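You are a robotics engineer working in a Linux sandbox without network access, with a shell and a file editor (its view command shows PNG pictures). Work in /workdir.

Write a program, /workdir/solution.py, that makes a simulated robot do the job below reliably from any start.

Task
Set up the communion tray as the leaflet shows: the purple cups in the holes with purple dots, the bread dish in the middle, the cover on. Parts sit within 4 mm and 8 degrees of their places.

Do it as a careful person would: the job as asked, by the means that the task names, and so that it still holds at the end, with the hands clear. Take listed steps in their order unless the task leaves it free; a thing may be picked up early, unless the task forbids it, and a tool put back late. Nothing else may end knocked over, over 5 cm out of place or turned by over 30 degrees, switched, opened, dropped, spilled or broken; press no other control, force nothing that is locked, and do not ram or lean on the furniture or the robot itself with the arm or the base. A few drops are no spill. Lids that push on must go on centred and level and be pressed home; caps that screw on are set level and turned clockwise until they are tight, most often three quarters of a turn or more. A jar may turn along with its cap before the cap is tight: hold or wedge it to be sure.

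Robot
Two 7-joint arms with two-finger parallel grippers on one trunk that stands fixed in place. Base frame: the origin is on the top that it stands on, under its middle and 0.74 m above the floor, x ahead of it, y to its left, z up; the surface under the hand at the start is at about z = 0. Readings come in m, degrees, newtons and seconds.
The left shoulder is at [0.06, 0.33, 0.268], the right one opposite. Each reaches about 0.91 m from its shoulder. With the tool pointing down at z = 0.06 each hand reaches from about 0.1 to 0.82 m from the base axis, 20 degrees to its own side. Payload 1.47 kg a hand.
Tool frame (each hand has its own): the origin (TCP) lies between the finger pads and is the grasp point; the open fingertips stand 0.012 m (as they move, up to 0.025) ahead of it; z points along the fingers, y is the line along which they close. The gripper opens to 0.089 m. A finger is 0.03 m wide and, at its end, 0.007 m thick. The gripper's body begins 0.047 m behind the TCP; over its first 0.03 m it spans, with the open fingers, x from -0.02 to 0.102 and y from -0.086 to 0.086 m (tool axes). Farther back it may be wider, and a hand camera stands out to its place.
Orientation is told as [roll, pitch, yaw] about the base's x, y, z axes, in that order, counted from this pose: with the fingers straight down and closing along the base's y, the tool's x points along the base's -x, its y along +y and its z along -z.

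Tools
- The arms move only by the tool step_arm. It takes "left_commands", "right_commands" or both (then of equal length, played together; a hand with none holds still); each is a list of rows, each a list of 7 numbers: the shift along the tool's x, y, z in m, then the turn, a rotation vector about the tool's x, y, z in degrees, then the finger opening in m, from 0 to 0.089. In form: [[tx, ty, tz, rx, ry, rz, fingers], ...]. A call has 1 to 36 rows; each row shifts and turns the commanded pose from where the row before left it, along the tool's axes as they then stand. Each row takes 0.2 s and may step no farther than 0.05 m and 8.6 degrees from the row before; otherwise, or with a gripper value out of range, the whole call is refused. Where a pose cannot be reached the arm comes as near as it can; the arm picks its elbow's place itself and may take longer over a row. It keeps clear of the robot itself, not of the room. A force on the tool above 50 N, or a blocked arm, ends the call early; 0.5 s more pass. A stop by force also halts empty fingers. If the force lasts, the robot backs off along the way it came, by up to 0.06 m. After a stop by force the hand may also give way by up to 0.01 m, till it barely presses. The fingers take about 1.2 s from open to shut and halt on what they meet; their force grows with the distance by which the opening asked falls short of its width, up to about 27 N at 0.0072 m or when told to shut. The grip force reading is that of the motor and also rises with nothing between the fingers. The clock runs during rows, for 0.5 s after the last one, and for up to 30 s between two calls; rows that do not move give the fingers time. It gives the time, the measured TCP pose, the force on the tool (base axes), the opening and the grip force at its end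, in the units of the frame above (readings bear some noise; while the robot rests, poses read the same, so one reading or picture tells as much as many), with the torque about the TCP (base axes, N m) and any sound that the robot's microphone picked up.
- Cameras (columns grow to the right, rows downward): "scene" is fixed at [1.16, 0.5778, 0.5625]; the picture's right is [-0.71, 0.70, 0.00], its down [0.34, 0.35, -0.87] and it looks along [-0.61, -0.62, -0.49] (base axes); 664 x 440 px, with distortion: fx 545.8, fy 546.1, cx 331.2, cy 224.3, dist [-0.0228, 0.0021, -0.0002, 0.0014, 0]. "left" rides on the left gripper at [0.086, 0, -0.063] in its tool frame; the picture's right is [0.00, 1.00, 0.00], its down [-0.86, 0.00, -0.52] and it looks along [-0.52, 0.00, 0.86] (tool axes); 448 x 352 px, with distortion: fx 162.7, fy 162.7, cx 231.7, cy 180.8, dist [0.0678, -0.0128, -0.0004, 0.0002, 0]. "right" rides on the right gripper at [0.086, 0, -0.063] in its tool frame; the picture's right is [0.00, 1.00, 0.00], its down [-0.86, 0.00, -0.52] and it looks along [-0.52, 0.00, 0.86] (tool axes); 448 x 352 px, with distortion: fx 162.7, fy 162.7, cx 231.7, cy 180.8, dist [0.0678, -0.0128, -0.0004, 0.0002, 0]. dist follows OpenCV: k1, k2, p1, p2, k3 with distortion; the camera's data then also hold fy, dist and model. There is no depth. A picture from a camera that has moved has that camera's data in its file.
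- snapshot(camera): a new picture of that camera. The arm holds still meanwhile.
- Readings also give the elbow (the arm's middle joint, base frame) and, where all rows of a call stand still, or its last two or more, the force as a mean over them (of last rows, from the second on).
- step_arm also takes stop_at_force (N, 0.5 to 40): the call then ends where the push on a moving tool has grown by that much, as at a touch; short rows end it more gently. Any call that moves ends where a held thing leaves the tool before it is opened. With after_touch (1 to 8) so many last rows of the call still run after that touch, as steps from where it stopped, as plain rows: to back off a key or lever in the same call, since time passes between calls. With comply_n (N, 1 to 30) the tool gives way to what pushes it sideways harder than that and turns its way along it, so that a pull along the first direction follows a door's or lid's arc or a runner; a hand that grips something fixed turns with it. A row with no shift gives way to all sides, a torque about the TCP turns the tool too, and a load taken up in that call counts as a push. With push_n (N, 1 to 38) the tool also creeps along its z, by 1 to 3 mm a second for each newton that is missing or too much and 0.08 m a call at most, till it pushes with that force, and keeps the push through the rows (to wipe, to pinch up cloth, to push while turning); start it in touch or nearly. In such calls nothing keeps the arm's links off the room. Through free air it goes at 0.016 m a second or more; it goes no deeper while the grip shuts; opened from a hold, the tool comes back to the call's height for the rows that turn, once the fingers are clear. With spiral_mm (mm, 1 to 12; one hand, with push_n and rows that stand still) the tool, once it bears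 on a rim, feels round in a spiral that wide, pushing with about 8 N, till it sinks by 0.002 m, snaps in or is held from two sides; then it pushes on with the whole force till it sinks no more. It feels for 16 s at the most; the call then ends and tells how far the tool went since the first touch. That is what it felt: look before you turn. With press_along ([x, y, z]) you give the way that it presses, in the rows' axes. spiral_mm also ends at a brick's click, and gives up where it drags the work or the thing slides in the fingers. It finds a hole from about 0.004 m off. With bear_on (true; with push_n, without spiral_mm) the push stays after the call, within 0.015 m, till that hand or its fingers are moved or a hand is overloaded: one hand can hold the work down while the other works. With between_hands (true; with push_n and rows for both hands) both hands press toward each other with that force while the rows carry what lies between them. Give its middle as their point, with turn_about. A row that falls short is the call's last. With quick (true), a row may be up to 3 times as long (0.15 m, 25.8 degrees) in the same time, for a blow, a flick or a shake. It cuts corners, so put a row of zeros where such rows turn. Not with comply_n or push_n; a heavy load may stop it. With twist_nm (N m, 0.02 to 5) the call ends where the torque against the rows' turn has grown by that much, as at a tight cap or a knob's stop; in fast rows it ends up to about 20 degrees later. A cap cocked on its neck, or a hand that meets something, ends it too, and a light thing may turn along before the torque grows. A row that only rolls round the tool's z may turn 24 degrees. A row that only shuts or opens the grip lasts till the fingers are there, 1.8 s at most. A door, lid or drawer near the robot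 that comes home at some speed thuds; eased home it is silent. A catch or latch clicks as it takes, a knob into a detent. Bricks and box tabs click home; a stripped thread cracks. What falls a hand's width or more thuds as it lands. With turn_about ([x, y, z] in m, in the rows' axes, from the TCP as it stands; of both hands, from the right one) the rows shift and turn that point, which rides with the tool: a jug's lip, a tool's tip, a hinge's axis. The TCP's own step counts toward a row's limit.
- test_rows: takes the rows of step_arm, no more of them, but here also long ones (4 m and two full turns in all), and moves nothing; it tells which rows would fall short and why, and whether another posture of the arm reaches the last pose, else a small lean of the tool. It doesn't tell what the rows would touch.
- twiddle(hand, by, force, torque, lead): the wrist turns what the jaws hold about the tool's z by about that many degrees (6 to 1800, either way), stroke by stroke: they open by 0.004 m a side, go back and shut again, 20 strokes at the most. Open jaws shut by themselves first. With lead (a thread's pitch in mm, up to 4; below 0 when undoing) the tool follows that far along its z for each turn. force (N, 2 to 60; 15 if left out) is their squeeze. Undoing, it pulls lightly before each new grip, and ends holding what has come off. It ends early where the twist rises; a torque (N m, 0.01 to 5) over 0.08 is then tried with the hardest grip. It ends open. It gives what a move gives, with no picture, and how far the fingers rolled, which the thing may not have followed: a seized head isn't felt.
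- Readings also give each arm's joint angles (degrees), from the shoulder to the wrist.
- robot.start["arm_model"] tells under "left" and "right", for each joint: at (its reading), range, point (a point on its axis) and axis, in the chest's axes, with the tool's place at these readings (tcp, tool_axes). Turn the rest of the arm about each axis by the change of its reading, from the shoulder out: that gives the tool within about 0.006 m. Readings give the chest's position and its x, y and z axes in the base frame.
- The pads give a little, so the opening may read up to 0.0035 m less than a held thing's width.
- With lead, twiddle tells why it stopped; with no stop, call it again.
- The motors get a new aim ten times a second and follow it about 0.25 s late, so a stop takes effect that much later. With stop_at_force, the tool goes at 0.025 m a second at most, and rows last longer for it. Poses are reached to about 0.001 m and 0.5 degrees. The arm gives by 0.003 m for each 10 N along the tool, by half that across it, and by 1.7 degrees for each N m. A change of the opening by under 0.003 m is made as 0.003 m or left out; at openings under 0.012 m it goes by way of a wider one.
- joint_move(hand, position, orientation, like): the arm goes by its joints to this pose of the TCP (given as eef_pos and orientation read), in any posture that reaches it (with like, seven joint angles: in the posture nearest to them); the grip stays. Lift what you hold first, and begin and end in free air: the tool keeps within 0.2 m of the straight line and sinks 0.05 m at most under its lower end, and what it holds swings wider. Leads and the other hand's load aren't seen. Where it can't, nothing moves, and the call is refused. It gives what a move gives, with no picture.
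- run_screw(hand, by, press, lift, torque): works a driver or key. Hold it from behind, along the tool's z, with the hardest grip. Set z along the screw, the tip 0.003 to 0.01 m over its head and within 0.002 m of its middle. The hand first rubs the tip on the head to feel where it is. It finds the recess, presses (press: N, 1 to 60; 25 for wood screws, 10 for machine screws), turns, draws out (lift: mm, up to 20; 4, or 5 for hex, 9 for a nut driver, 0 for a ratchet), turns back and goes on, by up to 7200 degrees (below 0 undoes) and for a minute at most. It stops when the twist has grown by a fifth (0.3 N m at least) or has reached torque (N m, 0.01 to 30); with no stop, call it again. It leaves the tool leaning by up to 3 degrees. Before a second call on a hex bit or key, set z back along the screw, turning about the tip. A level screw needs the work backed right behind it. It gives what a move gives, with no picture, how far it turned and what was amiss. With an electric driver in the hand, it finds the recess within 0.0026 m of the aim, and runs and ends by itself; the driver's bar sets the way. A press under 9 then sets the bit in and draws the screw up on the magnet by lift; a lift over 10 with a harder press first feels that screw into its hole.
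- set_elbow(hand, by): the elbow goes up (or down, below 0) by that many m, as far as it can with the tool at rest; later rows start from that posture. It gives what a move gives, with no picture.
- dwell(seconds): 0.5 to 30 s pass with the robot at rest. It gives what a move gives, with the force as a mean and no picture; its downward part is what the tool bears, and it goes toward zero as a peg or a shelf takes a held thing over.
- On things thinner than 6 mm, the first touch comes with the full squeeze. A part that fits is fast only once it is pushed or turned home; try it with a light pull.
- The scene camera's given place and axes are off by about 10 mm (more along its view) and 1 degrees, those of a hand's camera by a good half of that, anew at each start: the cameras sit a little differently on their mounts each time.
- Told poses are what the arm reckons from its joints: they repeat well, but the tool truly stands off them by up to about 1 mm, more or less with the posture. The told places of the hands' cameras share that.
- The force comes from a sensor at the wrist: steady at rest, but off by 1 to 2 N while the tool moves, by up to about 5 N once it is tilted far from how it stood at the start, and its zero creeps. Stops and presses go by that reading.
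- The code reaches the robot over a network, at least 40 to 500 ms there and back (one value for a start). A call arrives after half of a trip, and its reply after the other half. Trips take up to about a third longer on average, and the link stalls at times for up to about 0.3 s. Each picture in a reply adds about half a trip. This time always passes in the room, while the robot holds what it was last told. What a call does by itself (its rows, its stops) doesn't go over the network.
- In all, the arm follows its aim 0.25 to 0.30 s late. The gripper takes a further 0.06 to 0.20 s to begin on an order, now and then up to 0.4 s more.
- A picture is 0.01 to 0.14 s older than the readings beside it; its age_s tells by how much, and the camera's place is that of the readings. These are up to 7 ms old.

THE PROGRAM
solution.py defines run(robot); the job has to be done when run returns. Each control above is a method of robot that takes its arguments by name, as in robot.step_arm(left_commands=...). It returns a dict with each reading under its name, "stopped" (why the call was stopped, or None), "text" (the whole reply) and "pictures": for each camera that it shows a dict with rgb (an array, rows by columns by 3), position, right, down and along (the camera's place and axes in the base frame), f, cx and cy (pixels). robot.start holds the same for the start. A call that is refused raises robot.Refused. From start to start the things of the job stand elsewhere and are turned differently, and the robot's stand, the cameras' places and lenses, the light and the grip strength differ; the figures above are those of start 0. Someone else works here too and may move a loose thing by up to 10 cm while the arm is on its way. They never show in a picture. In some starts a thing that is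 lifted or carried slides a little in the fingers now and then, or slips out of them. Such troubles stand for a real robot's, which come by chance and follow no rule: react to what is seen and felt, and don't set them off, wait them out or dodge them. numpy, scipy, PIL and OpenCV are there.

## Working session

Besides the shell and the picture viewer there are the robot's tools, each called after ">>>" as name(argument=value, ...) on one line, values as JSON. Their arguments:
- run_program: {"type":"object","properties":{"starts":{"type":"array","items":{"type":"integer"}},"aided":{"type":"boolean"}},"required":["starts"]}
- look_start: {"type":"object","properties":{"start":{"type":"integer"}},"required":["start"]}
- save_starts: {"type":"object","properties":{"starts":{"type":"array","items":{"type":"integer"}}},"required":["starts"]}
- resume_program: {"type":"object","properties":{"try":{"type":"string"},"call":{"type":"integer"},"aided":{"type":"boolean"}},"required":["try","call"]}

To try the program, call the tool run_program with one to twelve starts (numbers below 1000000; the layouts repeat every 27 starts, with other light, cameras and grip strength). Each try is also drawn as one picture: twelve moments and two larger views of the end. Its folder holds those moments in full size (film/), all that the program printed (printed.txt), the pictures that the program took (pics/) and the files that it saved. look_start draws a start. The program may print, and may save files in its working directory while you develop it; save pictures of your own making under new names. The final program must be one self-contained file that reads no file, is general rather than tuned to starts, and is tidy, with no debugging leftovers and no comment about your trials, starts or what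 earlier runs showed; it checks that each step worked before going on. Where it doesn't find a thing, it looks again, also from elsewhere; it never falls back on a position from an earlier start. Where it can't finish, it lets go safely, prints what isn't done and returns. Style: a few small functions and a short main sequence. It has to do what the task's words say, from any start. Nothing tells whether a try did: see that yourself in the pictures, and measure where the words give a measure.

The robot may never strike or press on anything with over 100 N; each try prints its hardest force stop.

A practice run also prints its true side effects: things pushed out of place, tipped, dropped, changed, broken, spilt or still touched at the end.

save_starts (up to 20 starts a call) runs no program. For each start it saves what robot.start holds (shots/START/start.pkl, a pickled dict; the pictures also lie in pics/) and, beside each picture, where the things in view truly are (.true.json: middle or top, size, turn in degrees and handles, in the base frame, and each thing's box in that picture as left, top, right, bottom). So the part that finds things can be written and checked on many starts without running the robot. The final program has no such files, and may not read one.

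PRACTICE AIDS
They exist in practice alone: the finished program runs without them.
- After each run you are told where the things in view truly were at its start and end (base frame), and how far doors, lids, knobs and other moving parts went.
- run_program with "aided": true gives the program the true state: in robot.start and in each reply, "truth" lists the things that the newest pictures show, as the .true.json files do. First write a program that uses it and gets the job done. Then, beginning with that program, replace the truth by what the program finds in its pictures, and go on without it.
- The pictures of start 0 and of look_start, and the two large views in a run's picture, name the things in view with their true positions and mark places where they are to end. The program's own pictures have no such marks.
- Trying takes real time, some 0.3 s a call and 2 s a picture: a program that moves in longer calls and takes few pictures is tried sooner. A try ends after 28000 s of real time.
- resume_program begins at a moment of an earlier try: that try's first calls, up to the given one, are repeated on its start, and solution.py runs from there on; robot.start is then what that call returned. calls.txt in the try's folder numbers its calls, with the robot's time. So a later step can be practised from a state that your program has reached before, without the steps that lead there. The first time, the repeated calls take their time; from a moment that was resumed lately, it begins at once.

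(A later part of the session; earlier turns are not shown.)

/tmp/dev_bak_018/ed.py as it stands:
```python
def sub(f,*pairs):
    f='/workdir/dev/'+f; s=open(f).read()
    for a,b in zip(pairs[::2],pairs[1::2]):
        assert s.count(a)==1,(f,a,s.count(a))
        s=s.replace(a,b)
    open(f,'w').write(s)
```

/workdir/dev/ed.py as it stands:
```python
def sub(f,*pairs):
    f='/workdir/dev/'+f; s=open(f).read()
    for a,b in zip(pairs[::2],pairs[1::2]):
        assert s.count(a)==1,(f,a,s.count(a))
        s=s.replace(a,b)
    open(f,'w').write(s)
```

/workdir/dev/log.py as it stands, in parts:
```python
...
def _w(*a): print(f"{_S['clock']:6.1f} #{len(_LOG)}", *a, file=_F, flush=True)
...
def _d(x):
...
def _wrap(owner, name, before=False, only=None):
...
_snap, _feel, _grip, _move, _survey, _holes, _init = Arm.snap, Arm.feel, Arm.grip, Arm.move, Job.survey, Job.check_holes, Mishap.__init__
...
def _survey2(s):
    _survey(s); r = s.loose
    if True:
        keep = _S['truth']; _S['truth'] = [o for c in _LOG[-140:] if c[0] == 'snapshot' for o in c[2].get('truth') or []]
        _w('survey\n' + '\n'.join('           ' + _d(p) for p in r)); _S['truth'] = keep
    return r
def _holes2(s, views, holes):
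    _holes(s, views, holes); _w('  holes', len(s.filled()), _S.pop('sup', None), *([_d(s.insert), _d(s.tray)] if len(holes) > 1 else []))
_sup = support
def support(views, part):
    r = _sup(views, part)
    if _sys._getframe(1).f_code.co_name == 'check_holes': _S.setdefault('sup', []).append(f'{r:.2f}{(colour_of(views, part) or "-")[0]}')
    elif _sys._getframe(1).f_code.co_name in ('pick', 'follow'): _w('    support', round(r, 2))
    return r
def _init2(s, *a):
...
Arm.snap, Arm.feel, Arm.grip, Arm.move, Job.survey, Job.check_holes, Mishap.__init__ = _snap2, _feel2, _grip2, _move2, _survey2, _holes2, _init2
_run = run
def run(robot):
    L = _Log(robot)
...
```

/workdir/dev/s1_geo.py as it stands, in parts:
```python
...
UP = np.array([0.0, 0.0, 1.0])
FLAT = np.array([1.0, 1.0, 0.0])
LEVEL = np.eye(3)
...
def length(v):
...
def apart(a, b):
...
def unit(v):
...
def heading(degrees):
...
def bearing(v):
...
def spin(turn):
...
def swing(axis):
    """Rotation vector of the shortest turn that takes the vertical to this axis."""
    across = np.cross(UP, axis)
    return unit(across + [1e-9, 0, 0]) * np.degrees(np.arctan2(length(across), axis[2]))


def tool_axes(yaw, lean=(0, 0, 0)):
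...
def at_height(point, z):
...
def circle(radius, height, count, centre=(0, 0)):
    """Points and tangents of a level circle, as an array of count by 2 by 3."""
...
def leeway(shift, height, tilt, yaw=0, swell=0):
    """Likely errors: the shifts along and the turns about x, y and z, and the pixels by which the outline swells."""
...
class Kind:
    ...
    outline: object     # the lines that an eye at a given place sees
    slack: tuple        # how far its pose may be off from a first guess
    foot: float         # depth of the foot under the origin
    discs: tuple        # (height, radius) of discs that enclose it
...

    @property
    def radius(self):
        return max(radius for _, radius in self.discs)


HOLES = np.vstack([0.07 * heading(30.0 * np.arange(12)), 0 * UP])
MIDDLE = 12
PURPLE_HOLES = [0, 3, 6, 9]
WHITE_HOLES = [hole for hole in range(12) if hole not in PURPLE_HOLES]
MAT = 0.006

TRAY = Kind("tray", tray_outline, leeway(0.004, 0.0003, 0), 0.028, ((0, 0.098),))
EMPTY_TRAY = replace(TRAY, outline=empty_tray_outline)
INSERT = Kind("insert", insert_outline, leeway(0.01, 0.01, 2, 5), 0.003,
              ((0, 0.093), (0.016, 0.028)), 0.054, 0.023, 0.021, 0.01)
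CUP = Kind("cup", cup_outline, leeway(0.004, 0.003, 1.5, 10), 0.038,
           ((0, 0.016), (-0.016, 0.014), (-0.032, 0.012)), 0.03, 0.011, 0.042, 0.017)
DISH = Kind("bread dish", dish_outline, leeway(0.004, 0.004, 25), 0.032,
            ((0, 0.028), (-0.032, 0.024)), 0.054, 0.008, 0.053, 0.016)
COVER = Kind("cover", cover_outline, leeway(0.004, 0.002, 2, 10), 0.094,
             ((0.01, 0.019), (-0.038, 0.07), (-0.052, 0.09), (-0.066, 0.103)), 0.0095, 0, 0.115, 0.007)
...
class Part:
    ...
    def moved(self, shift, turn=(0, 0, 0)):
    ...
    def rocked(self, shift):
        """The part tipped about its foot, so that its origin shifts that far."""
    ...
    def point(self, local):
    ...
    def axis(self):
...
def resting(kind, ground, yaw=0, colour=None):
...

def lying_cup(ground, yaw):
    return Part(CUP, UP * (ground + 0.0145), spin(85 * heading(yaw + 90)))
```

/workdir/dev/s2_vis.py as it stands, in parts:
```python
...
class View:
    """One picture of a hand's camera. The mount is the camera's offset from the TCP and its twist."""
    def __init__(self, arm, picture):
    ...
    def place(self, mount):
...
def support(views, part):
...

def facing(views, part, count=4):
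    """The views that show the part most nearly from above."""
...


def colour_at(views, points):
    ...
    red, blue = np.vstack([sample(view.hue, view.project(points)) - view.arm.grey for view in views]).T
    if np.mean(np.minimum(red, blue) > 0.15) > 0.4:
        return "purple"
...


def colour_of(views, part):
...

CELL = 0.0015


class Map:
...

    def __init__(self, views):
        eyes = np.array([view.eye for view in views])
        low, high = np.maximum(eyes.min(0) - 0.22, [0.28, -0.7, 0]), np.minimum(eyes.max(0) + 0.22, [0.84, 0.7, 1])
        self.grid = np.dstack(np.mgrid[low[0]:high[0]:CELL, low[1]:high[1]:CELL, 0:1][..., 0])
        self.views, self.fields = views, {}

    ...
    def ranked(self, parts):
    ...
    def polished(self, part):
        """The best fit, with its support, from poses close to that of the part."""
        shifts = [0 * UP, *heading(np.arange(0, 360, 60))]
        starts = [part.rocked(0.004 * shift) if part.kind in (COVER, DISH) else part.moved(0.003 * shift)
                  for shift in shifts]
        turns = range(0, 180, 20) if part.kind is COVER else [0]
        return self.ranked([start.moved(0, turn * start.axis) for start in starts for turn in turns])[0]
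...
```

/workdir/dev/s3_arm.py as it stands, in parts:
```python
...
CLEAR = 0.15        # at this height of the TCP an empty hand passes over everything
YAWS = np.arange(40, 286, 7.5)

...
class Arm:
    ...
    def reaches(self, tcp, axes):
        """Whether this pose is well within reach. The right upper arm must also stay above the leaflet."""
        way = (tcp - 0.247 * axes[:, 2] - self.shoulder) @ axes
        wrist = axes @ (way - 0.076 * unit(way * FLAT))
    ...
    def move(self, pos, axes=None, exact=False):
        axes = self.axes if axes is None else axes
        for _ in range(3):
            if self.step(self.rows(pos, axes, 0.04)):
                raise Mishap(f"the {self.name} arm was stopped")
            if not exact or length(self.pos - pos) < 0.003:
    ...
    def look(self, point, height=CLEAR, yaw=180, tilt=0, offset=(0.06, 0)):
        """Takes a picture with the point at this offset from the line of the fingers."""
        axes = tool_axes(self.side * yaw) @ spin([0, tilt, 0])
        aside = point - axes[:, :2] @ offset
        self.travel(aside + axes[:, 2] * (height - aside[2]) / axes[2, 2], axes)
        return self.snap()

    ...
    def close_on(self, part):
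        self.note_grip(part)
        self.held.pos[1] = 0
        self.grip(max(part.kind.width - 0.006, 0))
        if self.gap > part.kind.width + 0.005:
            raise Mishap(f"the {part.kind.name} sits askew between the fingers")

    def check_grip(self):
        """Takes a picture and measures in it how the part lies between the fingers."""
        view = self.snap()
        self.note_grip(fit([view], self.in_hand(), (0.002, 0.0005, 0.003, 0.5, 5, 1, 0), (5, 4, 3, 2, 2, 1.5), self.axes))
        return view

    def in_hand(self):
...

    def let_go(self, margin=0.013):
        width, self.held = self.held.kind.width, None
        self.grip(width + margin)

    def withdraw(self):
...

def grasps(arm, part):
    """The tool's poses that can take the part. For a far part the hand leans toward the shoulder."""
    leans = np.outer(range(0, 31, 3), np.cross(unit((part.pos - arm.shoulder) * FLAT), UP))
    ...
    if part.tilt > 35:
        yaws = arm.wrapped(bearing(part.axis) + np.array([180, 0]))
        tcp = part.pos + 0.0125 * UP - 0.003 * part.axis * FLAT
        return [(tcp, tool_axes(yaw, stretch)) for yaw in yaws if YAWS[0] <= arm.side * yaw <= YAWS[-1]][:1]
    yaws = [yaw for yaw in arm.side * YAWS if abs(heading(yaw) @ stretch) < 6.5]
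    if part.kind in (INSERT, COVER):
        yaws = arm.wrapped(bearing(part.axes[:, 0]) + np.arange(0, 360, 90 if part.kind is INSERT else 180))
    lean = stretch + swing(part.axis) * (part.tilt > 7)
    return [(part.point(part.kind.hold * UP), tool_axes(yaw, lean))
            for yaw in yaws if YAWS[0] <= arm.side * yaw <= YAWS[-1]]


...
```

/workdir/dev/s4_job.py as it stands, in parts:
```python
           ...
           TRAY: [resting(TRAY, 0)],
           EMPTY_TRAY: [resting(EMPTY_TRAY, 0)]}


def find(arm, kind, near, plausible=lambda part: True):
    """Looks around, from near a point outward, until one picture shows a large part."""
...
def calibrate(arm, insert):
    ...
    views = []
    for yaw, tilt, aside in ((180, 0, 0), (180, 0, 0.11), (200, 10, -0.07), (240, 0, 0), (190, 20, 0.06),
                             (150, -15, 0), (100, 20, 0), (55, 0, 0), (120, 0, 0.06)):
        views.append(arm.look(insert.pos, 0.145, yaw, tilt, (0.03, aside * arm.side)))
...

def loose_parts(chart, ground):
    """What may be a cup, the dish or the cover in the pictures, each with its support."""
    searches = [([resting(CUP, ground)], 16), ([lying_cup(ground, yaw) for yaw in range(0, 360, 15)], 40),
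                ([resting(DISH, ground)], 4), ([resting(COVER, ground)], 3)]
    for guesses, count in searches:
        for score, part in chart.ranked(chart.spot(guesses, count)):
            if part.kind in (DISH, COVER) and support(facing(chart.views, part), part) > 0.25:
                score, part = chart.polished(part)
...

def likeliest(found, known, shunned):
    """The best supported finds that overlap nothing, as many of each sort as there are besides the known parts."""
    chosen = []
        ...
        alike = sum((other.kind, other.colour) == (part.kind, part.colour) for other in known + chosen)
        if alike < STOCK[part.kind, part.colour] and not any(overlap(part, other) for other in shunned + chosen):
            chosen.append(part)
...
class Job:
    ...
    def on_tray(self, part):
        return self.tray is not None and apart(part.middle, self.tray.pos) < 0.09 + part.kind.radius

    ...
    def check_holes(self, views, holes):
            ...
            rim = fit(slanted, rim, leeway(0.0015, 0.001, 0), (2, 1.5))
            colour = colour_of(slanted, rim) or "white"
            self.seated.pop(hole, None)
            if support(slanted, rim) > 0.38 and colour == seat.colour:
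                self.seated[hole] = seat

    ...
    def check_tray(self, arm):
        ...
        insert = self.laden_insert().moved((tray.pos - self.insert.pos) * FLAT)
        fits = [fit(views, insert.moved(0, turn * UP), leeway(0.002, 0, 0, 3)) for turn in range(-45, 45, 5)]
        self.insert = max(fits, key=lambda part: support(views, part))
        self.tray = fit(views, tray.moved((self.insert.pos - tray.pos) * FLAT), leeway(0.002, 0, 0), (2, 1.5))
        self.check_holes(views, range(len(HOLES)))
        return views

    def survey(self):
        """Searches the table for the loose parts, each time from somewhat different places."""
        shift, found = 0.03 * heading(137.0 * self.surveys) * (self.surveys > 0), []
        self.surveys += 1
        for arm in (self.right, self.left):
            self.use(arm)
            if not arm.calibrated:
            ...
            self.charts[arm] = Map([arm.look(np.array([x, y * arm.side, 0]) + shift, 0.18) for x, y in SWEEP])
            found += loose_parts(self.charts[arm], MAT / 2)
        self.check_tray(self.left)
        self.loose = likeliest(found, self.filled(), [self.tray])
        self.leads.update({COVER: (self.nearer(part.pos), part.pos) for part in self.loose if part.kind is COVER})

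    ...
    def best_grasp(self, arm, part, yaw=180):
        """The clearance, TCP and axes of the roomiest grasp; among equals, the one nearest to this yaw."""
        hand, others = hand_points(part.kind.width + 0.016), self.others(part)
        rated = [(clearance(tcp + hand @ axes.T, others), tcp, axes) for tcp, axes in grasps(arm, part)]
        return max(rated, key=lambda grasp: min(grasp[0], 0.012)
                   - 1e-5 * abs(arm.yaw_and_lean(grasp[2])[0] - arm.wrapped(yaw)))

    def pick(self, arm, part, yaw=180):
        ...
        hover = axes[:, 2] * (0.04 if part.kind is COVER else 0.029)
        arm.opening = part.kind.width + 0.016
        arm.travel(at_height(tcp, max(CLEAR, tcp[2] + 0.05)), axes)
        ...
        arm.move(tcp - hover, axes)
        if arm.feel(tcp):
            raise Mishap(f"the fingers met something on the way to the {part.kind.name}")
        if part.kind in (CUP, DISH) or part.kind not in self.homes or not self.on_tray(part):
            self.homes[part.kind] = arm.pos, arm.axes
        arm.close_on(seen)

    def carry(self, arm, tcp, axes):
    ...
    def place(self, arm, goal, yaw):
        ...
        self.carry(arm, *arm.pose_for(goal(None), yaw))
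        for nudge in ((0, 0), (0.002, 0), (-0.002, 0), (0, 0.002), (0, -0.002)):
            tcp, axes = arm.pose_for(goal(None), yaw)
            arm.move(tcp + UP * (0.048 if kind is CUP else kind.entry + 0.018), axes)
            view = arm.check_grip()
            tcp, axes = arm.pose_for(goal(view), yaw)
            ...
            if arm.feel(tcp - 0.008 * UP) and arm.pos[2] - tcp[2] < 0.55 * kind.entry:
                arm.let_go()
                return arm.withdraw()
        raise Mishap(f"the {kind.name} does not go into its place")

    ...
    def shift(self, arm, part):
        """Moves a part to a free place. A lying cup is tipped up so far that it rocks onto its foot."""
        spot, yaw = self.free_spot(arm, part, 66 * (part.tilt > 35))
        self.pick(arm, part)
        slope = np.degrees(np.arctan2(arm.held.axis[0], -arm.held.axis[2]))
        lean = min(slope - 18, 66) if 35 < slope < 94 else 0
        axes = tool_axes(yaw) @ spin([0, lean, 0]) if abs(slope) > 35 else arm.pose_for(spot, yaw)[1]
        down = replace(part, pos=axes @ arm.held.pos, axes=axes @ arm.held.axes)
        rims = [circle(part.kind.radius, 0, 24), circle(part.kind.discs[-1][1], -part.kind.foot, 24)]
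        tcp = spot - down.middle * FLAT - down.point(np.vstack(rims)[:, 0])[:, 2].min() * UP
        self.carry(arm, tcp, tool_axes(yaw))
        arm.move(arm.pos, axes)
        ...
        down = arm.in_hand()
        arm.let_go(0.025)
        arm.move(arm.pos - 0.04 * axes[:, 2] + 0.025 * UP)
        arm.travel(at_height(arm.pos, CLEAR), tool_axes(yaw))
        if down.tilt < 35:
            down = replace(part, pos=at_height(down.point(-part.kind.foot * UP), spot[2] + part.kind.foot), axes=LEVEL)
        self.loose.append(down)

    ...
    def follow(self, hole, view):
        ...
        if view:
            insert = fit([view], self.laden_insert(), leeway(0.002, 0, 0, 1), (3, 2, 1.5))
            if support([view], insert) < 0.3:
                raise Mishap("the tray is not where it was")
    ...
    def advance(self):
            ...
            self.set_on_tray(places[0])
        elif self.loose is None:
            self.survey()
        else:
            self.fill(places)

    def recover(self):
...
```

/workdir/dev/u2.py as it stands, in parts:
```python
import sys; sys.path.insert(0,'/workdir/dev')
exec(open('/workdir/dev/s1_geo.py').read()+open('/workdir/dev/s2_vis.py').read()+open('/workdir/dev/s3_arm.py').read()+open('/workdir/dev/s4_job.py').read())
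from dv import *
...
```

```bash
cd /workdir/dev; python3 - <<'E'
from ed import sub
sub('s1_geo.py',
'''    slack: tuple        # how far its pose may be off from a first guess
''','''    slack: tuple        # how far its pose may be off from a first guess
''',
'leeway(0.004, 0.003, 1.5, 10), 0.038','leeway(0.004, 0.003, 1.5, 10, 1), 0.038',
'0.03, 0.011, 0.042, 0.017)','0.03, 0.011, 0.042, 0.017)',
'leeway(0.004, 0.004, 25), 0.032','leeway(0.004, 0.004, 25, 0, 1), 0.032',
'''    @property
    def discs(self):
        """Rows of x, y, top and radius of upright cylinders that enclose the part."""
        lift = np.sin(np.radians(self.tilt))
        return [[*(self.point(height * UP) + lift * radius * UP), radius] for height, radius in self.kind.discs]
''','''    @property
    def discs(self):
        """Rows of x, y, top and radius of upright cylinders that enclose the part."""
        lift = length(self.axis * FLAT)
        return [[*(self.point(height * UP) + lift * radius * UP), radius] for height, radius in self.kind.discs]

    @property
    def lowest(self):
        ends = (0, self.kind.radius), (-self.kind.foot, self.kind.discs[-1][1])
        return min(self.point(height * UP)[2] - length(self.axis * FLAT) * radius for height, radius in ends)

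    def span(self, direction):
        """The gap of fingers that close on the part in this direction."""
        return self.kind.foot if abs(self.axis @ direction) > 0.7 else self.kind.width
''',
'''def lying_cup(ground, yaw):
    return Part(CUP, UP * (ground + 0.0145), spin(85 * heading(yaw + 90)))
''','''def toppled(kind, ground, tilt):
    """A cup or the dish with this tilt on this ground, turned in every way that makes a difference."""
    parts = [Part(kind, 0 * UP, spin(tilt * heading(yaw))) for yaw in range(0, 360, 15 if tilt % 180 else 360)]
    return [part.moved((ground - part.lowest) * UP) for part in parts]
''',
'''    across = np.cross(UP, axis)
''','''    across = np.cross(UP, axis)
''')
sub('s2_vis.py',
'np.mean(np.minimum(red, blue) > 0.15) > 0.4','np.mean((red > 0.06) & (blue > 0.2)) > 0.4',
'''    def __init__(self, views):
        eyes = np.array([view.eye for view in views])
        low, high = np.maximum(eyes.min(0) - 0.22, [0.28, -0.7, 0]), np.minimum(eyes.max(0) + 0.22, [0.84, 0.7, 1])
''','''    def __init__(self, views, around=None):
        centres, reach = (np.array([view.eye for view in views]), 0.22) if around is None else (around[None], 0.13)
        low = np.maximum(centres.min(0) - reach, [0.28, -0.7, 0])
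        high = np.minimum(centres.max(0) + reach, [0.84, 0.7, 1])
''',
'''def facing(views''','''def best_fit(views, starts, slack, reaches=(4, 3, 2, 2, 1.5), frame=LEVEL):
    return max((fit(views, start, slack, reaches, frame) for start in starts), key=lambda part: support(views, part))


def facing(views''',
'''        shifts = [0 * UP, *heading(np.arange(0, 360, 60))]
        starts = [part.rocked(0.004 * shift) if part.kind in (COVER, DISH) else part.moved(0.003 * shift)
                  for shift in shifts]
''','''        starts = [part.rocked(0.004 * way) if part.kind in (COVER, DISH) else part.moved(0.003 * way) for way in AROUND]
''',
'CELL = 0.0015\n','CELL = 0.0015\nAROUND = np.vstack([0 * UP, heading(np.arange(0, 360, 60))])\n')
sub('s3_arm.py',
'''        axes = self.axes if axes is None else axes
        for _ in range(3):
            if self.step(self.rows(pos, axes, 0.04)):
                raise''','''        start, axes = (self.pos, self.axes), self.axes if axes is None else axes
        for _ in range(3):
            if self.step(self.rows(pos, axes, 0.04)):
                self.step(self.rows(*start, 0.02))
                raise''',
'''        """Takes a picture with the point at this offset from the line of the fingers."""
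        axes = tool_axes(self.side * yaw) @ spin([0, tilt, 0])
        aside = point - axes[:, :2] @ offset
        self.travel(aside + axes[:, 2] * (height - aside[2]) / axes[2, 2], axes)
''','''        """Takes a picture with the point at this offset from the fingers' line, without folding the arm tightly."""
        axes = tool_axes(self.side * yaw) @ spin([0, tilt, 0])
        aside = point - axes[:, :2] @ offset
        tcp = aside + axes[:, 2] * (height - aside[2]) / axes[2, 2]
        outward = (tcp - WRIST * axes[:, 2] - self.shoulder) * FLAT
        self.travel(tcp + unit(outward) * max(0.355 - length(outward), 0), axes)
''',
'tcp - 0.247 * axes[:, 2]','tcp - WRIST * axes[:, 2]',
'YAWS = np','WRIST = 0.247       # how far the wrist lies behind the TCP\nYAWS = np',
'''        self.note_grip(part)
        self.held.pos[1] = 0
        self.grip(max(part.kind.width - 0.006, 0))
        if self.gap > part.kind.width + 0.005:
''','''        span = part.span(self.axes[:, 1])
        self.note_grip(part)
        self.held.pos[1] = round(self.held.axis[1]) * span / 2
        self.grip(max(span - 0.007, 0))
        if self.gap > span + 0.005:
''',
'''    def check_grip(self):
        """Takes a picture and measures in it how the part lies between the fingers."""
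        view = self.snap()
        self.note_grip(fit([view], self.in_hand(), (0.002, 0.0005, 0.003, 0.5, 5, 1, 0), (5, 4, 3, 2, 2, 1.5), self.axes))
        return view
''','''    def check_grip(self, doubt):
        """Takes a picture and measures in it how the part has slid between the fingers; in doubt, more freely."""
        view, part, reaches = self.snap(), self.in_hand(), (5, 4, 3, 2, 2, 1.5)
        swell = part.kind.slack[6]
        slack = leeway(0, 0.003, 0, 0, swell) if part.kind in (CUP, DISH) else (0.002, 0.0005, 0.003, 0.5, 5, 1, swell)
        found = fit([view], part, slack, reaches, self.axes)
        if doubt or support([view], found) < 0.3:
            starts = [part.moved(slide * self.axes[:, 2], self.axes @ way * 6) for way in AROUND for slide in (0, 0.005)]
            found = best_fit([view], starts, (0.001, 0.0003, 0.003, 3, 5, 1, swell), reaches, self.axes)
        self.note_grip(found)
        return view
''',
'''    def let_go(self, margin=0.013):
        width, self.held = self.held.kind.width, None
        self.grip(width + margin)
''','''    def let_go(self, margin=0.012):
        self.held = None
        self.grip(self.gap + margin)
''',
'''    """The tool's poses that can take the part. For a far part the hand leans toward the shoulder."""''',
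'''    """The tool's poses that can take the part, the handiest first. For a far part the hand leans outward."""''',
'def grasps(arm, part):','def grasps(arm, part, handy_yaw):',
'''        yaws = arm.wrapped(bearing(part.axis) + np.array([180, 0]))
        tcp = part.pos + 0.0125 * UP - 0.003 * part.axis * FLAT
        return [(tcp, tool_axes(yaw, stretch)) for yaw in yaws if YAWS[0] <= arm.side * yaw <= YAWS[-1]][:1]
    yaws = [yaw for yaw in arm.side * YAWS if abs(heading(yaw) @ stretch) < 6.5]
    if part.kind in (INSERT, COVER):
        yaws = arm.wrapped(bearing(part.axes[:, 0]) + np.arange(0, 360, 90 if part.kind is INSERT else 180))
    lean = stretch + swing(part.axis) * (part.tilt > 7)
    return [(part.point(part.kind.hold * UP), tool_axes(yaw, lean))
            for yaw in yaws if YAWS[0] <= arm.side * yaw <= YAWS[-1]]
''','''        over, lean = part.pos + (0.0125 + 0.0145 * min(part.axis[2], 0) ** 2) * UP, stretch
        along, across = part.axis * FLAT, np.cross(UP, part.axis)
        ways = [(over - back * along, turn) for turn in (180, 0) for back in (0.003, 0.014)]
        ways += [(over - part.kind.foot / 2 * along + aside * across, turn)
                 for aside in (0, 0.007, -0.007) for turn in (90, 270) if 70 < part.tilt < 110]
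        ways = [(tcp, arm.wrapped(bearing(part.axis) + turn)) for tcp, turn in ways]
    else:
        yaws = [yaw for yaw in arm.side * YAWS if abs(heading(yaw) @ stretch) < 6.5]
        if part.kind in (INSERT, COVER):
            yaws = arm.wrapped(bearing(part.axes[:, 0]) + np.arange(0, 360, 90 if part.kind is INSERT else 180))
        lean = stretch + swing(part.axis) * (part.tilt > 7)
        ways = [(part.point(part.kind.hold * UP), yaw) for yaw in sorted(yaws, key=lambda yaw: abs(yaw - handy_yaw))]
    return [(tcp, tool_axes(yaw, lean)) for tcp, yaw in ways if YAWS[0] <= arm.side * yaw <= YAWS[-1]]
''')
sub('s4_job.py',
'''((180, 0, 0), (180, 0, 0.11), (200, 10, -0.07), (240, 0, 0), (190, 20, 0.06),
                             (150, -15, 0), (100, 20, 0), (55, 0, 0), (120, 0, 0.06))''',
'''((180, 0, 0), (180, 0, 0.11), (200, 0, -0.07), (265, 18, 0), (220, 0, 0.06),
                             (150, -15, 0), (100, 20, 0), (55, 0, 0), (120, 0, 0.06))''',
'''def loose_parts(chart, ground):
    """What may be a cup, the dish or the cover in the pictures, each with its support."""
    searches = [([resting(CUP, ground)], 16), ([lying_cup(ground, yaw) for yaw in range(0, 360, 15)], 40),
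                ([resting(DISH, ground)], 4), ([resting(COVER, ground)], 3)]
    for guesses, count in searches:
        for score, part in chart.ranked(chart.spot(guesses, count)):
''','''def loose_parts(chart, searches):
    """What may be a cup, the dish or the cover in the pictures, each with its support."""
    for kind, ground, tilt, count in searches:
        for score, part in chart.ranked(chart.spot(toppled(kind, ground, tilt), count)):
''',
'''def find(arm''','''ON_TABLE = [(kind, MAT / 2, tilt, count) for kind, tilt, count in
            ((CUP, 0, 16), (CUP, 84, 40), (CUP, 180, 6), (DISH, 0, 4), (DISH, 81, 4), (DISH, 180, 2), (COVER, 0, 3))]
ON_TRAY = [(kind, ground, tilt, count) for kind, count in ((CUP, 16), (DISH, 2))
           for ground in (0.008, 0.02, 0.031, 0.042) for tilt in (0, 30, 58, 85, 115, 180)]


def find(arm''',
'''[resting(EMPTY_TRAY, 0)]}


ON_TABLE''','''[resting(EMPTY_TRAY, 0)]}
ON_TABLE''',
'''def likeliest(found, known, shunned):
    """The best supported finds that overlap nothing, as many of each sort as there are besides the known parts."""''',
'''def likeliest(found, known):
    """The best supported finds that don't overlap, as many of each sort as there are besides the known parts."""''',
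'for other in shunned + chosen','for other in chosen',
'''            colour = colour_of(slanted, rim) or "white"
            self.seated.pop(hole, None)
            if support(slanted, rim) > 0.38 and colour == seat.colour:
''','''            self.seated.pop(hole, None)
            if support(slanted, rim) > 0.38 and colour_of(slanted, rim) in (None, seat.colour):
''',
'''        fits = [fit(views, insert.moved(0, turn * UP), leeway(0.002, 0, 0, 3)) for turn in range(-45, 45, 5)]
        self.insert = max(fits, key=lambda part: support(views, part))
''','''        starts = [insert.moved(0, turn * UP) for turn in range(-45, 45, 5)]
        self.insert = best_fit(views, starts, leeway(0.002, 0, 0, 3))
''',
'''        self.check_holes(views, range(len(HOLES)))
        return views

''','''        self.check_holes(views, range(len(HOLES)))

    def strays(self, arm):
        """What may be a part that has fallen onto the tray, each with its support."""
        views = [arm.look(self.tray.pos + 0.06 * way, CLEAR + 0.01, offset=(0.0, 0)) for way in AROUND]
        return [(score, part) for score, part in loose_parts(Map(views, self.tray.pos), ON_TRAY) if self.on_tray(part)
                and all(length(part.middle - other.middle) > other.kind.radius + 0.004 for other in self.filled())]

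''',
'''            found += loose_parts(self.charts[arm], MAT / 2)
        self.check_tray(self.left)
        self.loose = likeliest(found, self.filled(), [self.tray])
''','''            found += loose_parts(self.charts[arm], ON_TABLE)
        self.check_tray(self.left)
        found = [(score, part) for score, part in found if apart(part.middle, self.tray.pos) > 0.1]
        if len(likeliest([pair for pair in found if pair[0] > 0.55], self.filled()) + self.filled()) <= len(HOLES):
            found += self.strays(self.left)
        self.loose = likeliest(found, self.filled())
''',
'apart(part.middle, self.tray.pos) < 0.09 + part.kind.radius','apart(part.middle, self.tray.pos) < 0.085 + part.kind.radius',
'''        """The clearance, TCP and axes of the roomiest grasp; among equals, the one nearest to this yaw."""
        hand, others = hand_points(part.kind.width + 0.016), self.others(part)
        rated = [(clearance(tcp + hand @ axes.T, others), tcp, axes) for tcp, axes in grasps(arm, part)]
        return max(rated, key=lambda grasp: min(grasp[0], 0.012)
                   - 1e-5 * abs(arm.yaw_and_lean(grasp[2])[0] - arm.wrapped(yaw)))
''','''        """The clearance, TCP and axes of the handiest grasp that has room, or else of the roomiest."""
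        rated = [(clearance(tcp + hand_points(part.span(axes[:, 1]) + 0.016) @ axes.T, self.others(part)), tcp, axes)
                 for tcp, axes in grasps(arm, part, arm.wrapped(yaw))]
        return max(rated, key=lambda grasp: min(grasp[0], 0.012 if part.tilt < 35 else 0.003))
''',
'arm.opening = part.kind.width + 0.016','arm.opening = part.span(axes[:, 1]) + 0.016',
'''        if arm.feel(tcp):
            raise Mishap(f"the fingers met something on the way to the {part.kind.name}")
''','''        if arm.feel(tcp):
            if part.tilt < 35 or length(arm.pos - tcp) > 0.008:
                raise Mishap(f"the fingers met something on the way to the {part.kind.name}")
            arm.move(arm.pos - 0.003 * axes[:, 2])
''',
'''        arm.close_on(seen)
''','''        arm.close_on(replace(seen, axes=LEVEL) if seen.kind is CUP and seen.tilt < 5 else seen)
''',
'''        for nudge in ((0, 0), (0.002, 0), (-0.002, 0), (0, 0.002), (0, -0.002)):
''','''        for count, nudge in enumerate(((0, 0), (0, 0), (0.002, 0), (-0.002, 0), (0, 0.002), (0, -0.002))):
''',
'view = arm.check_grip()','view = arm.check_grip(doubt=count > 0)',
'''                arm.let_go()
                return arm.withdraw()
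''','''                if kind is CUP:     # the opening fingers have to pass over the tray's rim
                    arm.move(at_height(arm.pos, max(arm.pos[2], 0.055)))
                arm.let_go()
                return arm.withdraw()
''',
'''        """Moves a part to a free place. A lying cup is tipped up so far that it rocks onto its foot."""''',
'''        """Moves a part to a free place. A lying one is tipped up so far that it rocks onto its foot."""''',
'''        slope = np.degrees(np.arctan2(arm.held.axis[0], -arm.held.axis[2]))
        lean = min(slope - 18, 66) if 35 < slope < 94 else 0
        axes = tool_axes(yaw) @ spin([0, lean, 0]) if abs(slope) > 35 else arm.pose_for(spot, yaw)[1]
        down = replace(part, pos=axes @ arm.held.pos, axes=axes @ arm.held.axes)
        rims = [circle(part.kind.radius, 0, 24), circle(part.kind.discs[-1][1], -part.kind.foot, 24)]
        tcp = spot - down.middle * FLAT - down.point(np.vstack(rims)[:, 0])[:, 2].min() * UP
''','''        slope = np.degrees(np.arctan2(arm.held.axis[0], -arm.held.axis[2])) % 360
        lean = np.clip(slope - 18, 0, 66) if slope < 200 else 0
        axes = tool_axes(yaw) @ spin([0, lean, 0]) if part.tilt > 35 else arm.pose_for(spot, yaw)[1]
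        down = replace(part, pos=axes @ arm.held.pos, axes=axes @ arm.held.axes)
        tcp = spot - down.middle * FLAT - down.lowest * UP
''',
'arm.let_go(0.025)','arm.let_go(0.024)',
'''        if down.tilt < 35:
            down = replace(part, pos=at_height(down.point(-part.kind.foot * UP), spot[2] + part.kind.foot), axes=LEVEL)
''','''        if down.tilt < 35:
            down = replace(part, pos=at_height(down.point(-part.kind.foot * UP), spot[2] + part.kind.foot), axes=LEVEL)
''',
'''            insert = fit([view], self.laden_insert(), leeway(0.002, 0, 0, 1), (3, 2, 1.5))
''','''            starts = [self.laden_insert().moved(0.003 * way) for way in AROUND]
            insert = best_fit([view], starts, leeway(0.002, 0, 0, 1), (3, 2, 1.5))
''',
'''        elif self.loose is None:
            self.survey()
''','''        elif self.loose is None:
            self.survey()
        elif strays := [part for part in self.loose if self.on_tray(part)]:
            self.shift(self.use(self.nearer(strays[0].pos)), strays[0])
''')
E
python3 --version; grep -n "best_fit\|_wrap(_G" log.py
```

```text
Python 3.13.15
50:_wrap(_G, 'calibrate')
51:_wrap(_G, 'fit', only=('check_grip', 'follow', 'pick'))
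```

```bash
cd /workdir/dev; python3 - <<'E'
from ed import sub
sub('s4_job.py','''        if len(likeliest([pair for pair in found if pair[0] > 0.55], self.filled()) + self.filled()) <= len(HOLES):
''','''        sure = likeliest([(score, part) for score, part in found if score > 0.55], self.filled())
        if len(sure + self.filled()) < sum(STOCK.values()):
''')
sub('log.py',"_wrap(_G, 'fit', only=('check_grip', 'follow', 'pick'))","_wrap(_G, 'fit', only=('check_grip', 'pick'))\n_wrap(_G, 'best_fit', only=('check_grip', 'follow'))",
'''        _w('survey\\n' + '\\n'.join('           ' + _d(p) for p in r)); _S['truth'] = keep
''','''        _w('survey\\n' + '\\n'.join('           ' + _d(p) for p in r))
        T = {}
        for o in [o for c in _LOG[_S['s0']:] if c[0] == 'snapshot' for o in c[2].get('truth') or []]:
            if any(k in o['name'] for k in ('n cup', 'dish', 'cover')): T[o['name'], tuple(np.round(o['centre'], 2))] = o
        for o in T.values():
            if not any(length(p.middle - o['centre']) < .012 for p in r + s.filled()): _w('MISSED', o['name'], o['centre'], o['tilt'], 'from tray', apart(np.array(o['centre']), s.tray.pos).round(3))
        _S['truth'] = keep
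''','''    _survey(s); r = s.loose''','''    _S['s0'] = len(_LOG); _survey(s); r = s.loose''',
'''_run = run
''','''_strays = Job.strays
def _strays2(s, arm):
    t = _time.process_time(); r = _strays(s, arm); _w('  strays', round(_time.process_time() - t, 1), _d(sorted(r, key=lambda p: -p[0])[:3])); return r
Job.strays = _strays2
_DROPS = {}  #INJECT
_carry = Job.carry
def _carry2(s, arm, tcp, axes):
    kind = arm.held.kind; rng = _S.setdefault('rng', np.random.default_rng(int(abs(s.tray.pos).sum() * 1e6)))
    chance, left = _DROPS.get(kind.name, (0, 0))
    if _sys._getframe(1).f_code.co_name != 'place' or left <= 0 or rng.random() > chance: return _carry(s, arm, tcp, axes)
    _DROPS[kind.name] = chance, left - 1
    def travel(pos, axes):
        arm.rise(pos[2]); rows = arm.rows(pos, axes, 0.04); stride = length(pos - arm.pos) / len(rows)
        d = rng.uniform(0, .2 if kind in (INSERT, COVER) else .17); k = int(np.clip(len(rows) - d / stride, 0, len(rows) - 1))
        for r in rows[k:]: r[6] = arm.gap + .015
        arm.held = None; arm.step(rows[:k + 3]); arm.grip(arm.opening); _w('INJECTED', kind.name, round(d, 3))
        raise Mishap('dropped')
    arm.travel = travel
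    try: _carry(s, arm, tcp, axes)
    finally: del arm.travel
Job.carry = _carry2
_run = run
''')
E
cat > mk.sh <<'E'
cd /workdir/dev
if [ "$1" = final ]; then cat s1_geo.py s2_vis.py s3_arm.py s4_job.py > ../solution.py; else cat s1_geo.py s2_vis.py s3_arm.py s4_job.py log.py > ../solution.py; fi
if [ "$1" = drop ]; then sed -i "s/^_DROPS = .*#INJECT/_DROPS = $2/" ../solution.py; fi
python3 -m py_compile ../solution.py && wc -l ../solution.py; rm -rf ../__pycache__
E
sh mk.sh drop "{'cup':(.4,5),'insert':(.7,1),'bread dish':(.8,1),'cover':(.8,2)}"; grep -n "^_DROPS" ../solution.py
cat > u30.py <<'E'
exec(open('/workdir/dev/hd.py').read())
import time
__name__='x'; exec(open('/workdir/dev/u25.py').read())
from types import SimpleNamespace as NS
def mk(b):
    v=View(NS(**b),b['picture']); v.truth=b['truth']; v.call=b['call']; return v
L,B=light('018_start8')
g=[mk(b) for i,b in B.items() if 333<i<390 and abs(b['pos'][2]-.18)<.005 and b['name']=='right']
t=time.time(); F=list(loose_parts(Map(g),ON_TABLE)); print(time.time()-t)
for s,p in sorted(F,key=lambda x:-x[0]): print(round(s,2),p.colour,p.kind.name,p.middle,round(p.tilt))
g=[mk(B[i]) for i in (394,397,400)]
t=time.time(); F=list(loose_parts(Map(g,np.array([.443,-.0177,0])),ON_TRAY)); print(time.time()-t)
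for s,p in sorted(F,key=lambda x:-x[0])[:30]: print(round(s,2),p.colour,p.kind.name,p.middle,round(p.tilt))
E
python3 u30.py
```

```text
1228 ../solution.py
1202:_DROPS = {'cup':(.4,5),'insert':(.7,1),'bread dish':(.8,1),'cover':(.8,2)}
7.379337549209595
0.77 white cup [ 0.6271 -0.3358  0.0248] 2
0.76 white cup [ 0.5869 -0.2272  0.0237] 1
0.76 gold bread dish [ 0.6567 -0.4501  0.0174] 7
0.74 white cup [0.4949 0.1572 0.0229] 2
0.71 white cup [0.6639 0.1401 0.0222] 1
0.64 white cup [ 0.4073 -0.078   0.0222] 2
0.64 purple cup [ 0.5137 -0.0191  0.0225] 3
0.62 white cup [ 0.4782 -0.0794  0.0227] 2
0.62 gold bread dish [ 0.6542 -0.4535  0.0201] 173
0.61 purple cup [ 0.3727 -0.0193  0.0227] 2
0.57 purple cup [ 0.4421 -0.0881  0.0212] 2
0.53 purple cup [0.443  0.0522 0.0219] 1
0.43 gold bread dish [ 0.6508 -0.4506  0.0162] 70
0.38 purple cup [ 0.3665 -0.0149  0.018 ] 84
10.791828393936157
0.76 purple cup [ 0.5137 -0.0177  0.0216] 2
0.71 purple cup [0.445  0.0525 0.0243] 3
0.69 white cup [ 0.4094 -0.0773  0.0251] 2
0.68 white cup [ 0.4045 -0.0846  0.0281] 30
0.68 purple cup [ 0.3744 -0.018   0.0227] 2
0.67 purple cup [ 0.4433 -0.0875  0.0257] 0
0.61 purple cup [ 0.5197 -0.0246  0.0297] 29
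0.59 white cup [ 0.4797 -0.0766  0.0273] 1
0.57 purple cup [0.4351 0.055  0.0296] 30
0.57 purple cup [ 0.4462 -0.0855  0.0689] 179
0.56 purple cup [ 0.4453 -0.0858  0.0339] 1
0.55 purple cup [ 0.4309 -0.0937  0.0307] 55
0.54 purple cup [ 0.4333 -0.0876  0.0299] 30
0.53 purple cup [0.4302 0.0577 0.0303] 58
0.53 white cup [ 0.4735 -0.0895  0.0274] 57
0.53 white cup [ 0.4138 -0.0745  0.0317] 0
0.52 purple cup [ 0.5154 -0.0174  0.0274] 179
0.51 purple cup [0.4463 0.0501 0.0358] 2
0.5 purple cup [0.4388 0.0566 0.0306] 57
0.5 purple cup [ 0.3799 -0.0188  0.0344] 0
0.49 purple cup [ 0.5119 -0.0179  0.0392] 178
0.49 white cup [ 0.4783 -0.0711  0.0327] 1
0.48 white cup [ 0.4784 -0.0805  0.035 ] 179
0.48 white cup [ 0.4875 -0.0825  0.0224] 31
0.48 purple cup [ 0.5124 -0.0187  0.0373] 1
0.47 purple cup [ 0.4412 -0.0899  0.0558] 178
0.47 purple cup [0.4404 0.0545 0.0306] 179
0.46 white cup [ 0.4781 -0.0787  0.0386] 179
0.46 purple cup [0.4411 0.0533 0.0351] 178
0.45 purple cup [ 0.4335 -0.093   0.0409] 58
```

```bash
cd /workdir/dev; python3 - <<'E'
from ed import sub
sub('s4_job.py','''        return [(score, part) for score, part in loose_parts(Map(views, self.tray.pos), ON_TRAY) if self.on_tray(part)
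                and all(length(part.middle - other.middle) > other.kind.radius + 0.004 for other in self.filled())]
''','''        return [(score, part) for score, part in loose_parts(Map(views, self.tray.pos), ON_TRAY) if self.on_tray(part)
                and all(min(length(part.middle - other.middle), length(part.pos - other.pos)) > other.kind.radius
                        for other in self.filled())]
''')
E
sh mk.sh drop "{'cup':(.4,5),'insert':(.7,1),'bread dish':(.8,1),'cover':(.8,2)}"
```

```text
1229 ../solution.py
```

>>> run_program(starts=[0,2,3,4,5,7,9,13,14,15], aided=true)

```text
start 0: the simulator could not run this start; take another

start 2: the simulator could not run this start; take another

start 3: the simulator could not run this start; take another

start 4: the simulator could not run this start; take another

start 5: the simulator could not run this start; take another

start 7: the simulator could not run this start; take another

start 9: the simulator could not run this start; take another

start 13: the simulator could not run this start; take another

start 14: the simulator could not run this start; take another

start 15: the simulator could not run this start; take another
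```

```bash
cd /workdir; ls runs | tail -14; ls runs/019* 2>/dev/null | head; du -sh /workdir /workdir/dev /workdir/runs; ls -la /workdir; python3 -c "
import importlib.util as u; s=u.spec_from_file_location('s','/workdir/solution.py'); import os,sys; os.chdir('/tmp'); m=u.module_from_spec(s); sys.modules['s']=m; s.loader.exec_module(m); print('imports fine')"; rm -rf /workdir/__pycache__
```

```text
018_start16
018_start5
018_start6
018_start8
019_start0
019_start13
019_start14
019_start15
019_start2
019_start3
019_start4
019_start5
019_start7
019_start9
runs/019_start0:
log.txt
pics
printed.txt
solution.py

runs/019_start13:
log.txt
pics
printed.txt
4.3G	/workdir
total 92
drwxr-xr-x  8 agent agent  4096 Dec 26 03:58 .
drwxr-xr-x 22 root  root   4096 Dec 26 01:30 ..
drwxr-xr-x  2 agent agent  4096 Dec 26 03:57 dev
drwxr-xr-x  2 agent agent  4096 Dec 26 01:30 pics
drwxr-xr-x 62 agent agent  4096 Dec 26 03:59 runs
drwxr-xr-x 22 agent agent  4096 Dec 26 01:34 shots
-rw-r--r--  1 agent agent 59716 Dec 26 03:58 solution.py
drwxr-xr-x  3 agent agent  4096 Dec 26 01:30 start0
drwxr-xr-x  2 agent agent  4096 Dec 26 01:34 v
imports fine
```

```bash
cd /workdir; for d in runs/019_*; do echo "== $d $(ls $d/pics | wc -l) $(stat -c %y $d/log.txt | cut -c12-19) $(tail -1 $d/log.txt | cut -c1-110)"; grep -E "INJECTED|MISHAP|MISSED|Traceback|Error" $d/log.txt | grep -v "MISHAP dropped" | cut -c1-130 | awk '{k=$3" "$4" "$5" "$6" "$7} k!=p{print} {p=k}' | head -14; done; ls -la runs/019_start0 runs/019_start0/pics | head -12;  ls -la --time-style=full-iso runs/019_start0/pics | tail -2
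```

```text
== runs/019_start0 540 05:27:59  923.5 #884 pick [ left <purple cup [0.4557 0.0146 0.0318] t179 b115 d[1.7 2.6 1.8] t42 y-103.0>]
  62.6 #58 INJECTED insert 0.089
 283.9 #298 INJECTED cup 0.054
 388.7 #400 MISHAP the fingers met something on the way to the cup
 592.6 #601 MISHAP the cup is not where it was
== runs/019_start13 502 05:27:57  908.6 #881 MISSED communion cup [0.417, 0.007, 0.034] 84 from tray 0.053
  60.6 #59 INJECTED insert 0.106
 341.9 #343 MISHAP the cup is not where it was
 525.8 #500 INJECTED cup 0.056
 606.5 #591 MISSED communion cup [0.417, 0.007, 0.034] 84 from tray 0.051
 628.1 #597 MISHAP the cup is not where it was
 709.3 #688 MISSED communion cup [0.417, 0.007, 0.034] 84 from tray 0.053
 729.4 #694 MISHAP the cup is not where it was
 808.3 #784 MISSED communion cup [0.417, 0.007, 0.034] 84 from tray 0.053
 826.7 #790 MISHAP the cup is not where it was
 908.6 #881 MISSED communion cup [0.417, 0.007, 0.034] 84 from tray 0.053
== runs/019_start14 496 04:14:38  917.3 #908 recover []
  59.9 #59 INJECTED insert 0.025
 258.0 #276 INJECTED cup 0.038
 455.2 #457 MISHAP the cup is not between the fingers
 675.3 #659 INJECTED cup 0.055
 801.6 #796 INJECTED cup 0.169
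 917.3 #908 INJECTED cup 0.032
== runs/019_start15 438 05:20:18 1084.9 #806 pick [ right <purple cup [ 0.493  -0.3178  0.0158] t85 b88 d[ 0.   1.2 -3.2] t84 y-5.0>]
 236.4 #192 INJECTED cup 0.033
 350.1 #277 INJECTED cup 0.057
 528.0 #407 MISHAP the cup is not where it was
 720.4 #538 INJECTED cup 0.035
 998.2 #757 MISSED communion cup [0.536, 0.037, 0.032] 68 from tray 0.066
== runs/019_start2 498 04:14:22  964.0 #913 recover []
  62.9 #58 INJECTED insert 0.135
 239.1 #252 INJECTED cup 0.141
 326.9 #337 INJECTED cup 0.024
 526.7 #520 INJECTED cup 0.074
 791.0 #746 INJECTED cup 0.126
 879.1 #832 INJECTED cup 0.019
 964.0 #913 MISHAP the cup is not where it was
== runs/019_start3 516 04:39:15 1098.4 #909   joint_move [-15.7, 28.3, 0.5, 86.6, 0.0, 64.8, -15.3]
  66.6 #59 INJECTED insert 0.126
 245.0 #251 INJECTED cup 0.17
 361.9 #363 INJECTED cup 0.076
 452.0 #448 INJECTED cup 0.049
 531.3 #537 MISSED communion cup [0.488, -0.192, 0.013] 84 from tray 0.119
 531.3 #537 MISSED communion cup [0.588, 0.172, 0.025] 0 from tray 0.282
 561.5 #548 MISHAP the cup is not where it was
 638.1 #637 MISSED communion cup [0.488, -0.192, 0.013] 84 from tray 0.118
 768.2 #725 INJECTED cup 0.161
 905.9 #854 MISHAP the cup is not where it was
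== runs/019_start4 504 05:27:40            <purple cup [ 0.5449 -0.083   0.0295] t31 b145 d[ 0.9  2.  -1.5] t47 y-58.0>
 183.0 #188 INJECTED cup 0.077
 299.8 #301 INJECTED cup 0.048
 500.4 #479 INJECTED cup 0.037
 579.8 #568 MISSED communion cup [0.545, -0.085, 0.031] 48 from tray 0.066
 605.1 #578 MISHAP the cup is not where it was
 719.5 #682 MISHAP the fingers met something on the way to the cup
 796.6 #773 MISSED communion cup [0.544, -0.085, 0.031] 47 from tray 0.065
 817.3 #783 MISHAP the cup is not where it was
== runs/019_start5 466 05:27:58            <white cup [0.6088 0.1788 0.0257] t2 b-0 d[-0.2 -1.2  0.7] t0 y91.0>
  77.6 #59 INJECTED insert 0.097
 319.1 #254 INJECTED cup 0.154
 486.9 #386 MISHAP the cup is not where it was
 679.7 #520 INJECTED cup 0.11
 902.8 #672 INJECTED cup 0.142
1024.3 #761 MISHAP the table was not felt
== runs/019_start7 470 04:14:43 1095.3 #845   joint_move [-9.9, 33.0, -0.4, 79.4, 0.0, 67.8, -10.4]
  77.2 #58 INJECTED insert 0.024
 371.1 #303 INJECTED cup 0.159
 485.9 #390 INJECTED cup 0.068
 779.1 #595 INJECTED cup 0.032
 884.7 #686 MISSED communion cup [0.609, -0.044, 0.031] 56 from tray 0.07
 908.8 #693 MISHAP the cup is not where it was
1007.2 #783 MISSED communion cup [0.609, -0.044, 0.031] 56 from tray 0.07
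1033.5 #790 MISHAP the cup is not where it was
== runs/019_start9 512 04:14:10  847.7 #780 recover []
 218.9 #214 INJECTED cup 0.131
 317.1 #300 INJECTED cup 0.063
 400.5 #390 MISSED communion cup [0.485, -0.222, 0.018] 82 from tray 0.15
 427.9 #397 MISHAP the cup is not where it was
 521.0 #484 INJECTED cup 0.023
 607.6 #574 MISSED communion cup [0.447, -0.141, 0.032] 59 from tray 0.065
 632.0 #581 MISHAP the cup is not where it was
 713.2 #670 MISSED communion cup [0.447, -0.141, 0.032] 59 from tray 0.065
 744.0 #684 MISHAP the cup is not between the fingers
 821.9 #773 MISSED communion cup [0.447, -0.141, 0.032] 59 from tray 0.065
 847.7 #780 MISHAP the cup is not where it was
runs/019_start0:
total 164
drwxr-xr-x  4 agent agent  4096 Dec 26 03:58 .
drwxr-xr-x 62 agent agent  4096 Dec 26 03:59 ..
drwxr-xr-x  2 agent agent 36864 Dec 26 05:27 .link
-rw-r--r--  1 agent agent 25304 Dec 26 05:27 log.txt
drwxr-xr-x  2 agent agent 20480 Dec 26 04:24 pics
-rw-r--r--  1 agent agent   369 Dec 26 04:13 printed.txt
-rw-r--r--  1 agent agent 59716 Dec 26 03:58 solution.py

runs/019_start0/pics:
total 62616
-rw-r--r-- 1 agent agent    278 1970-01-01 00:00:00.000000000 +0000 671_left.json
-rw-r--r-- 1 agent agent 254428 1970-01-01 00:00:00.000000000 +0000 671_left.png
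```

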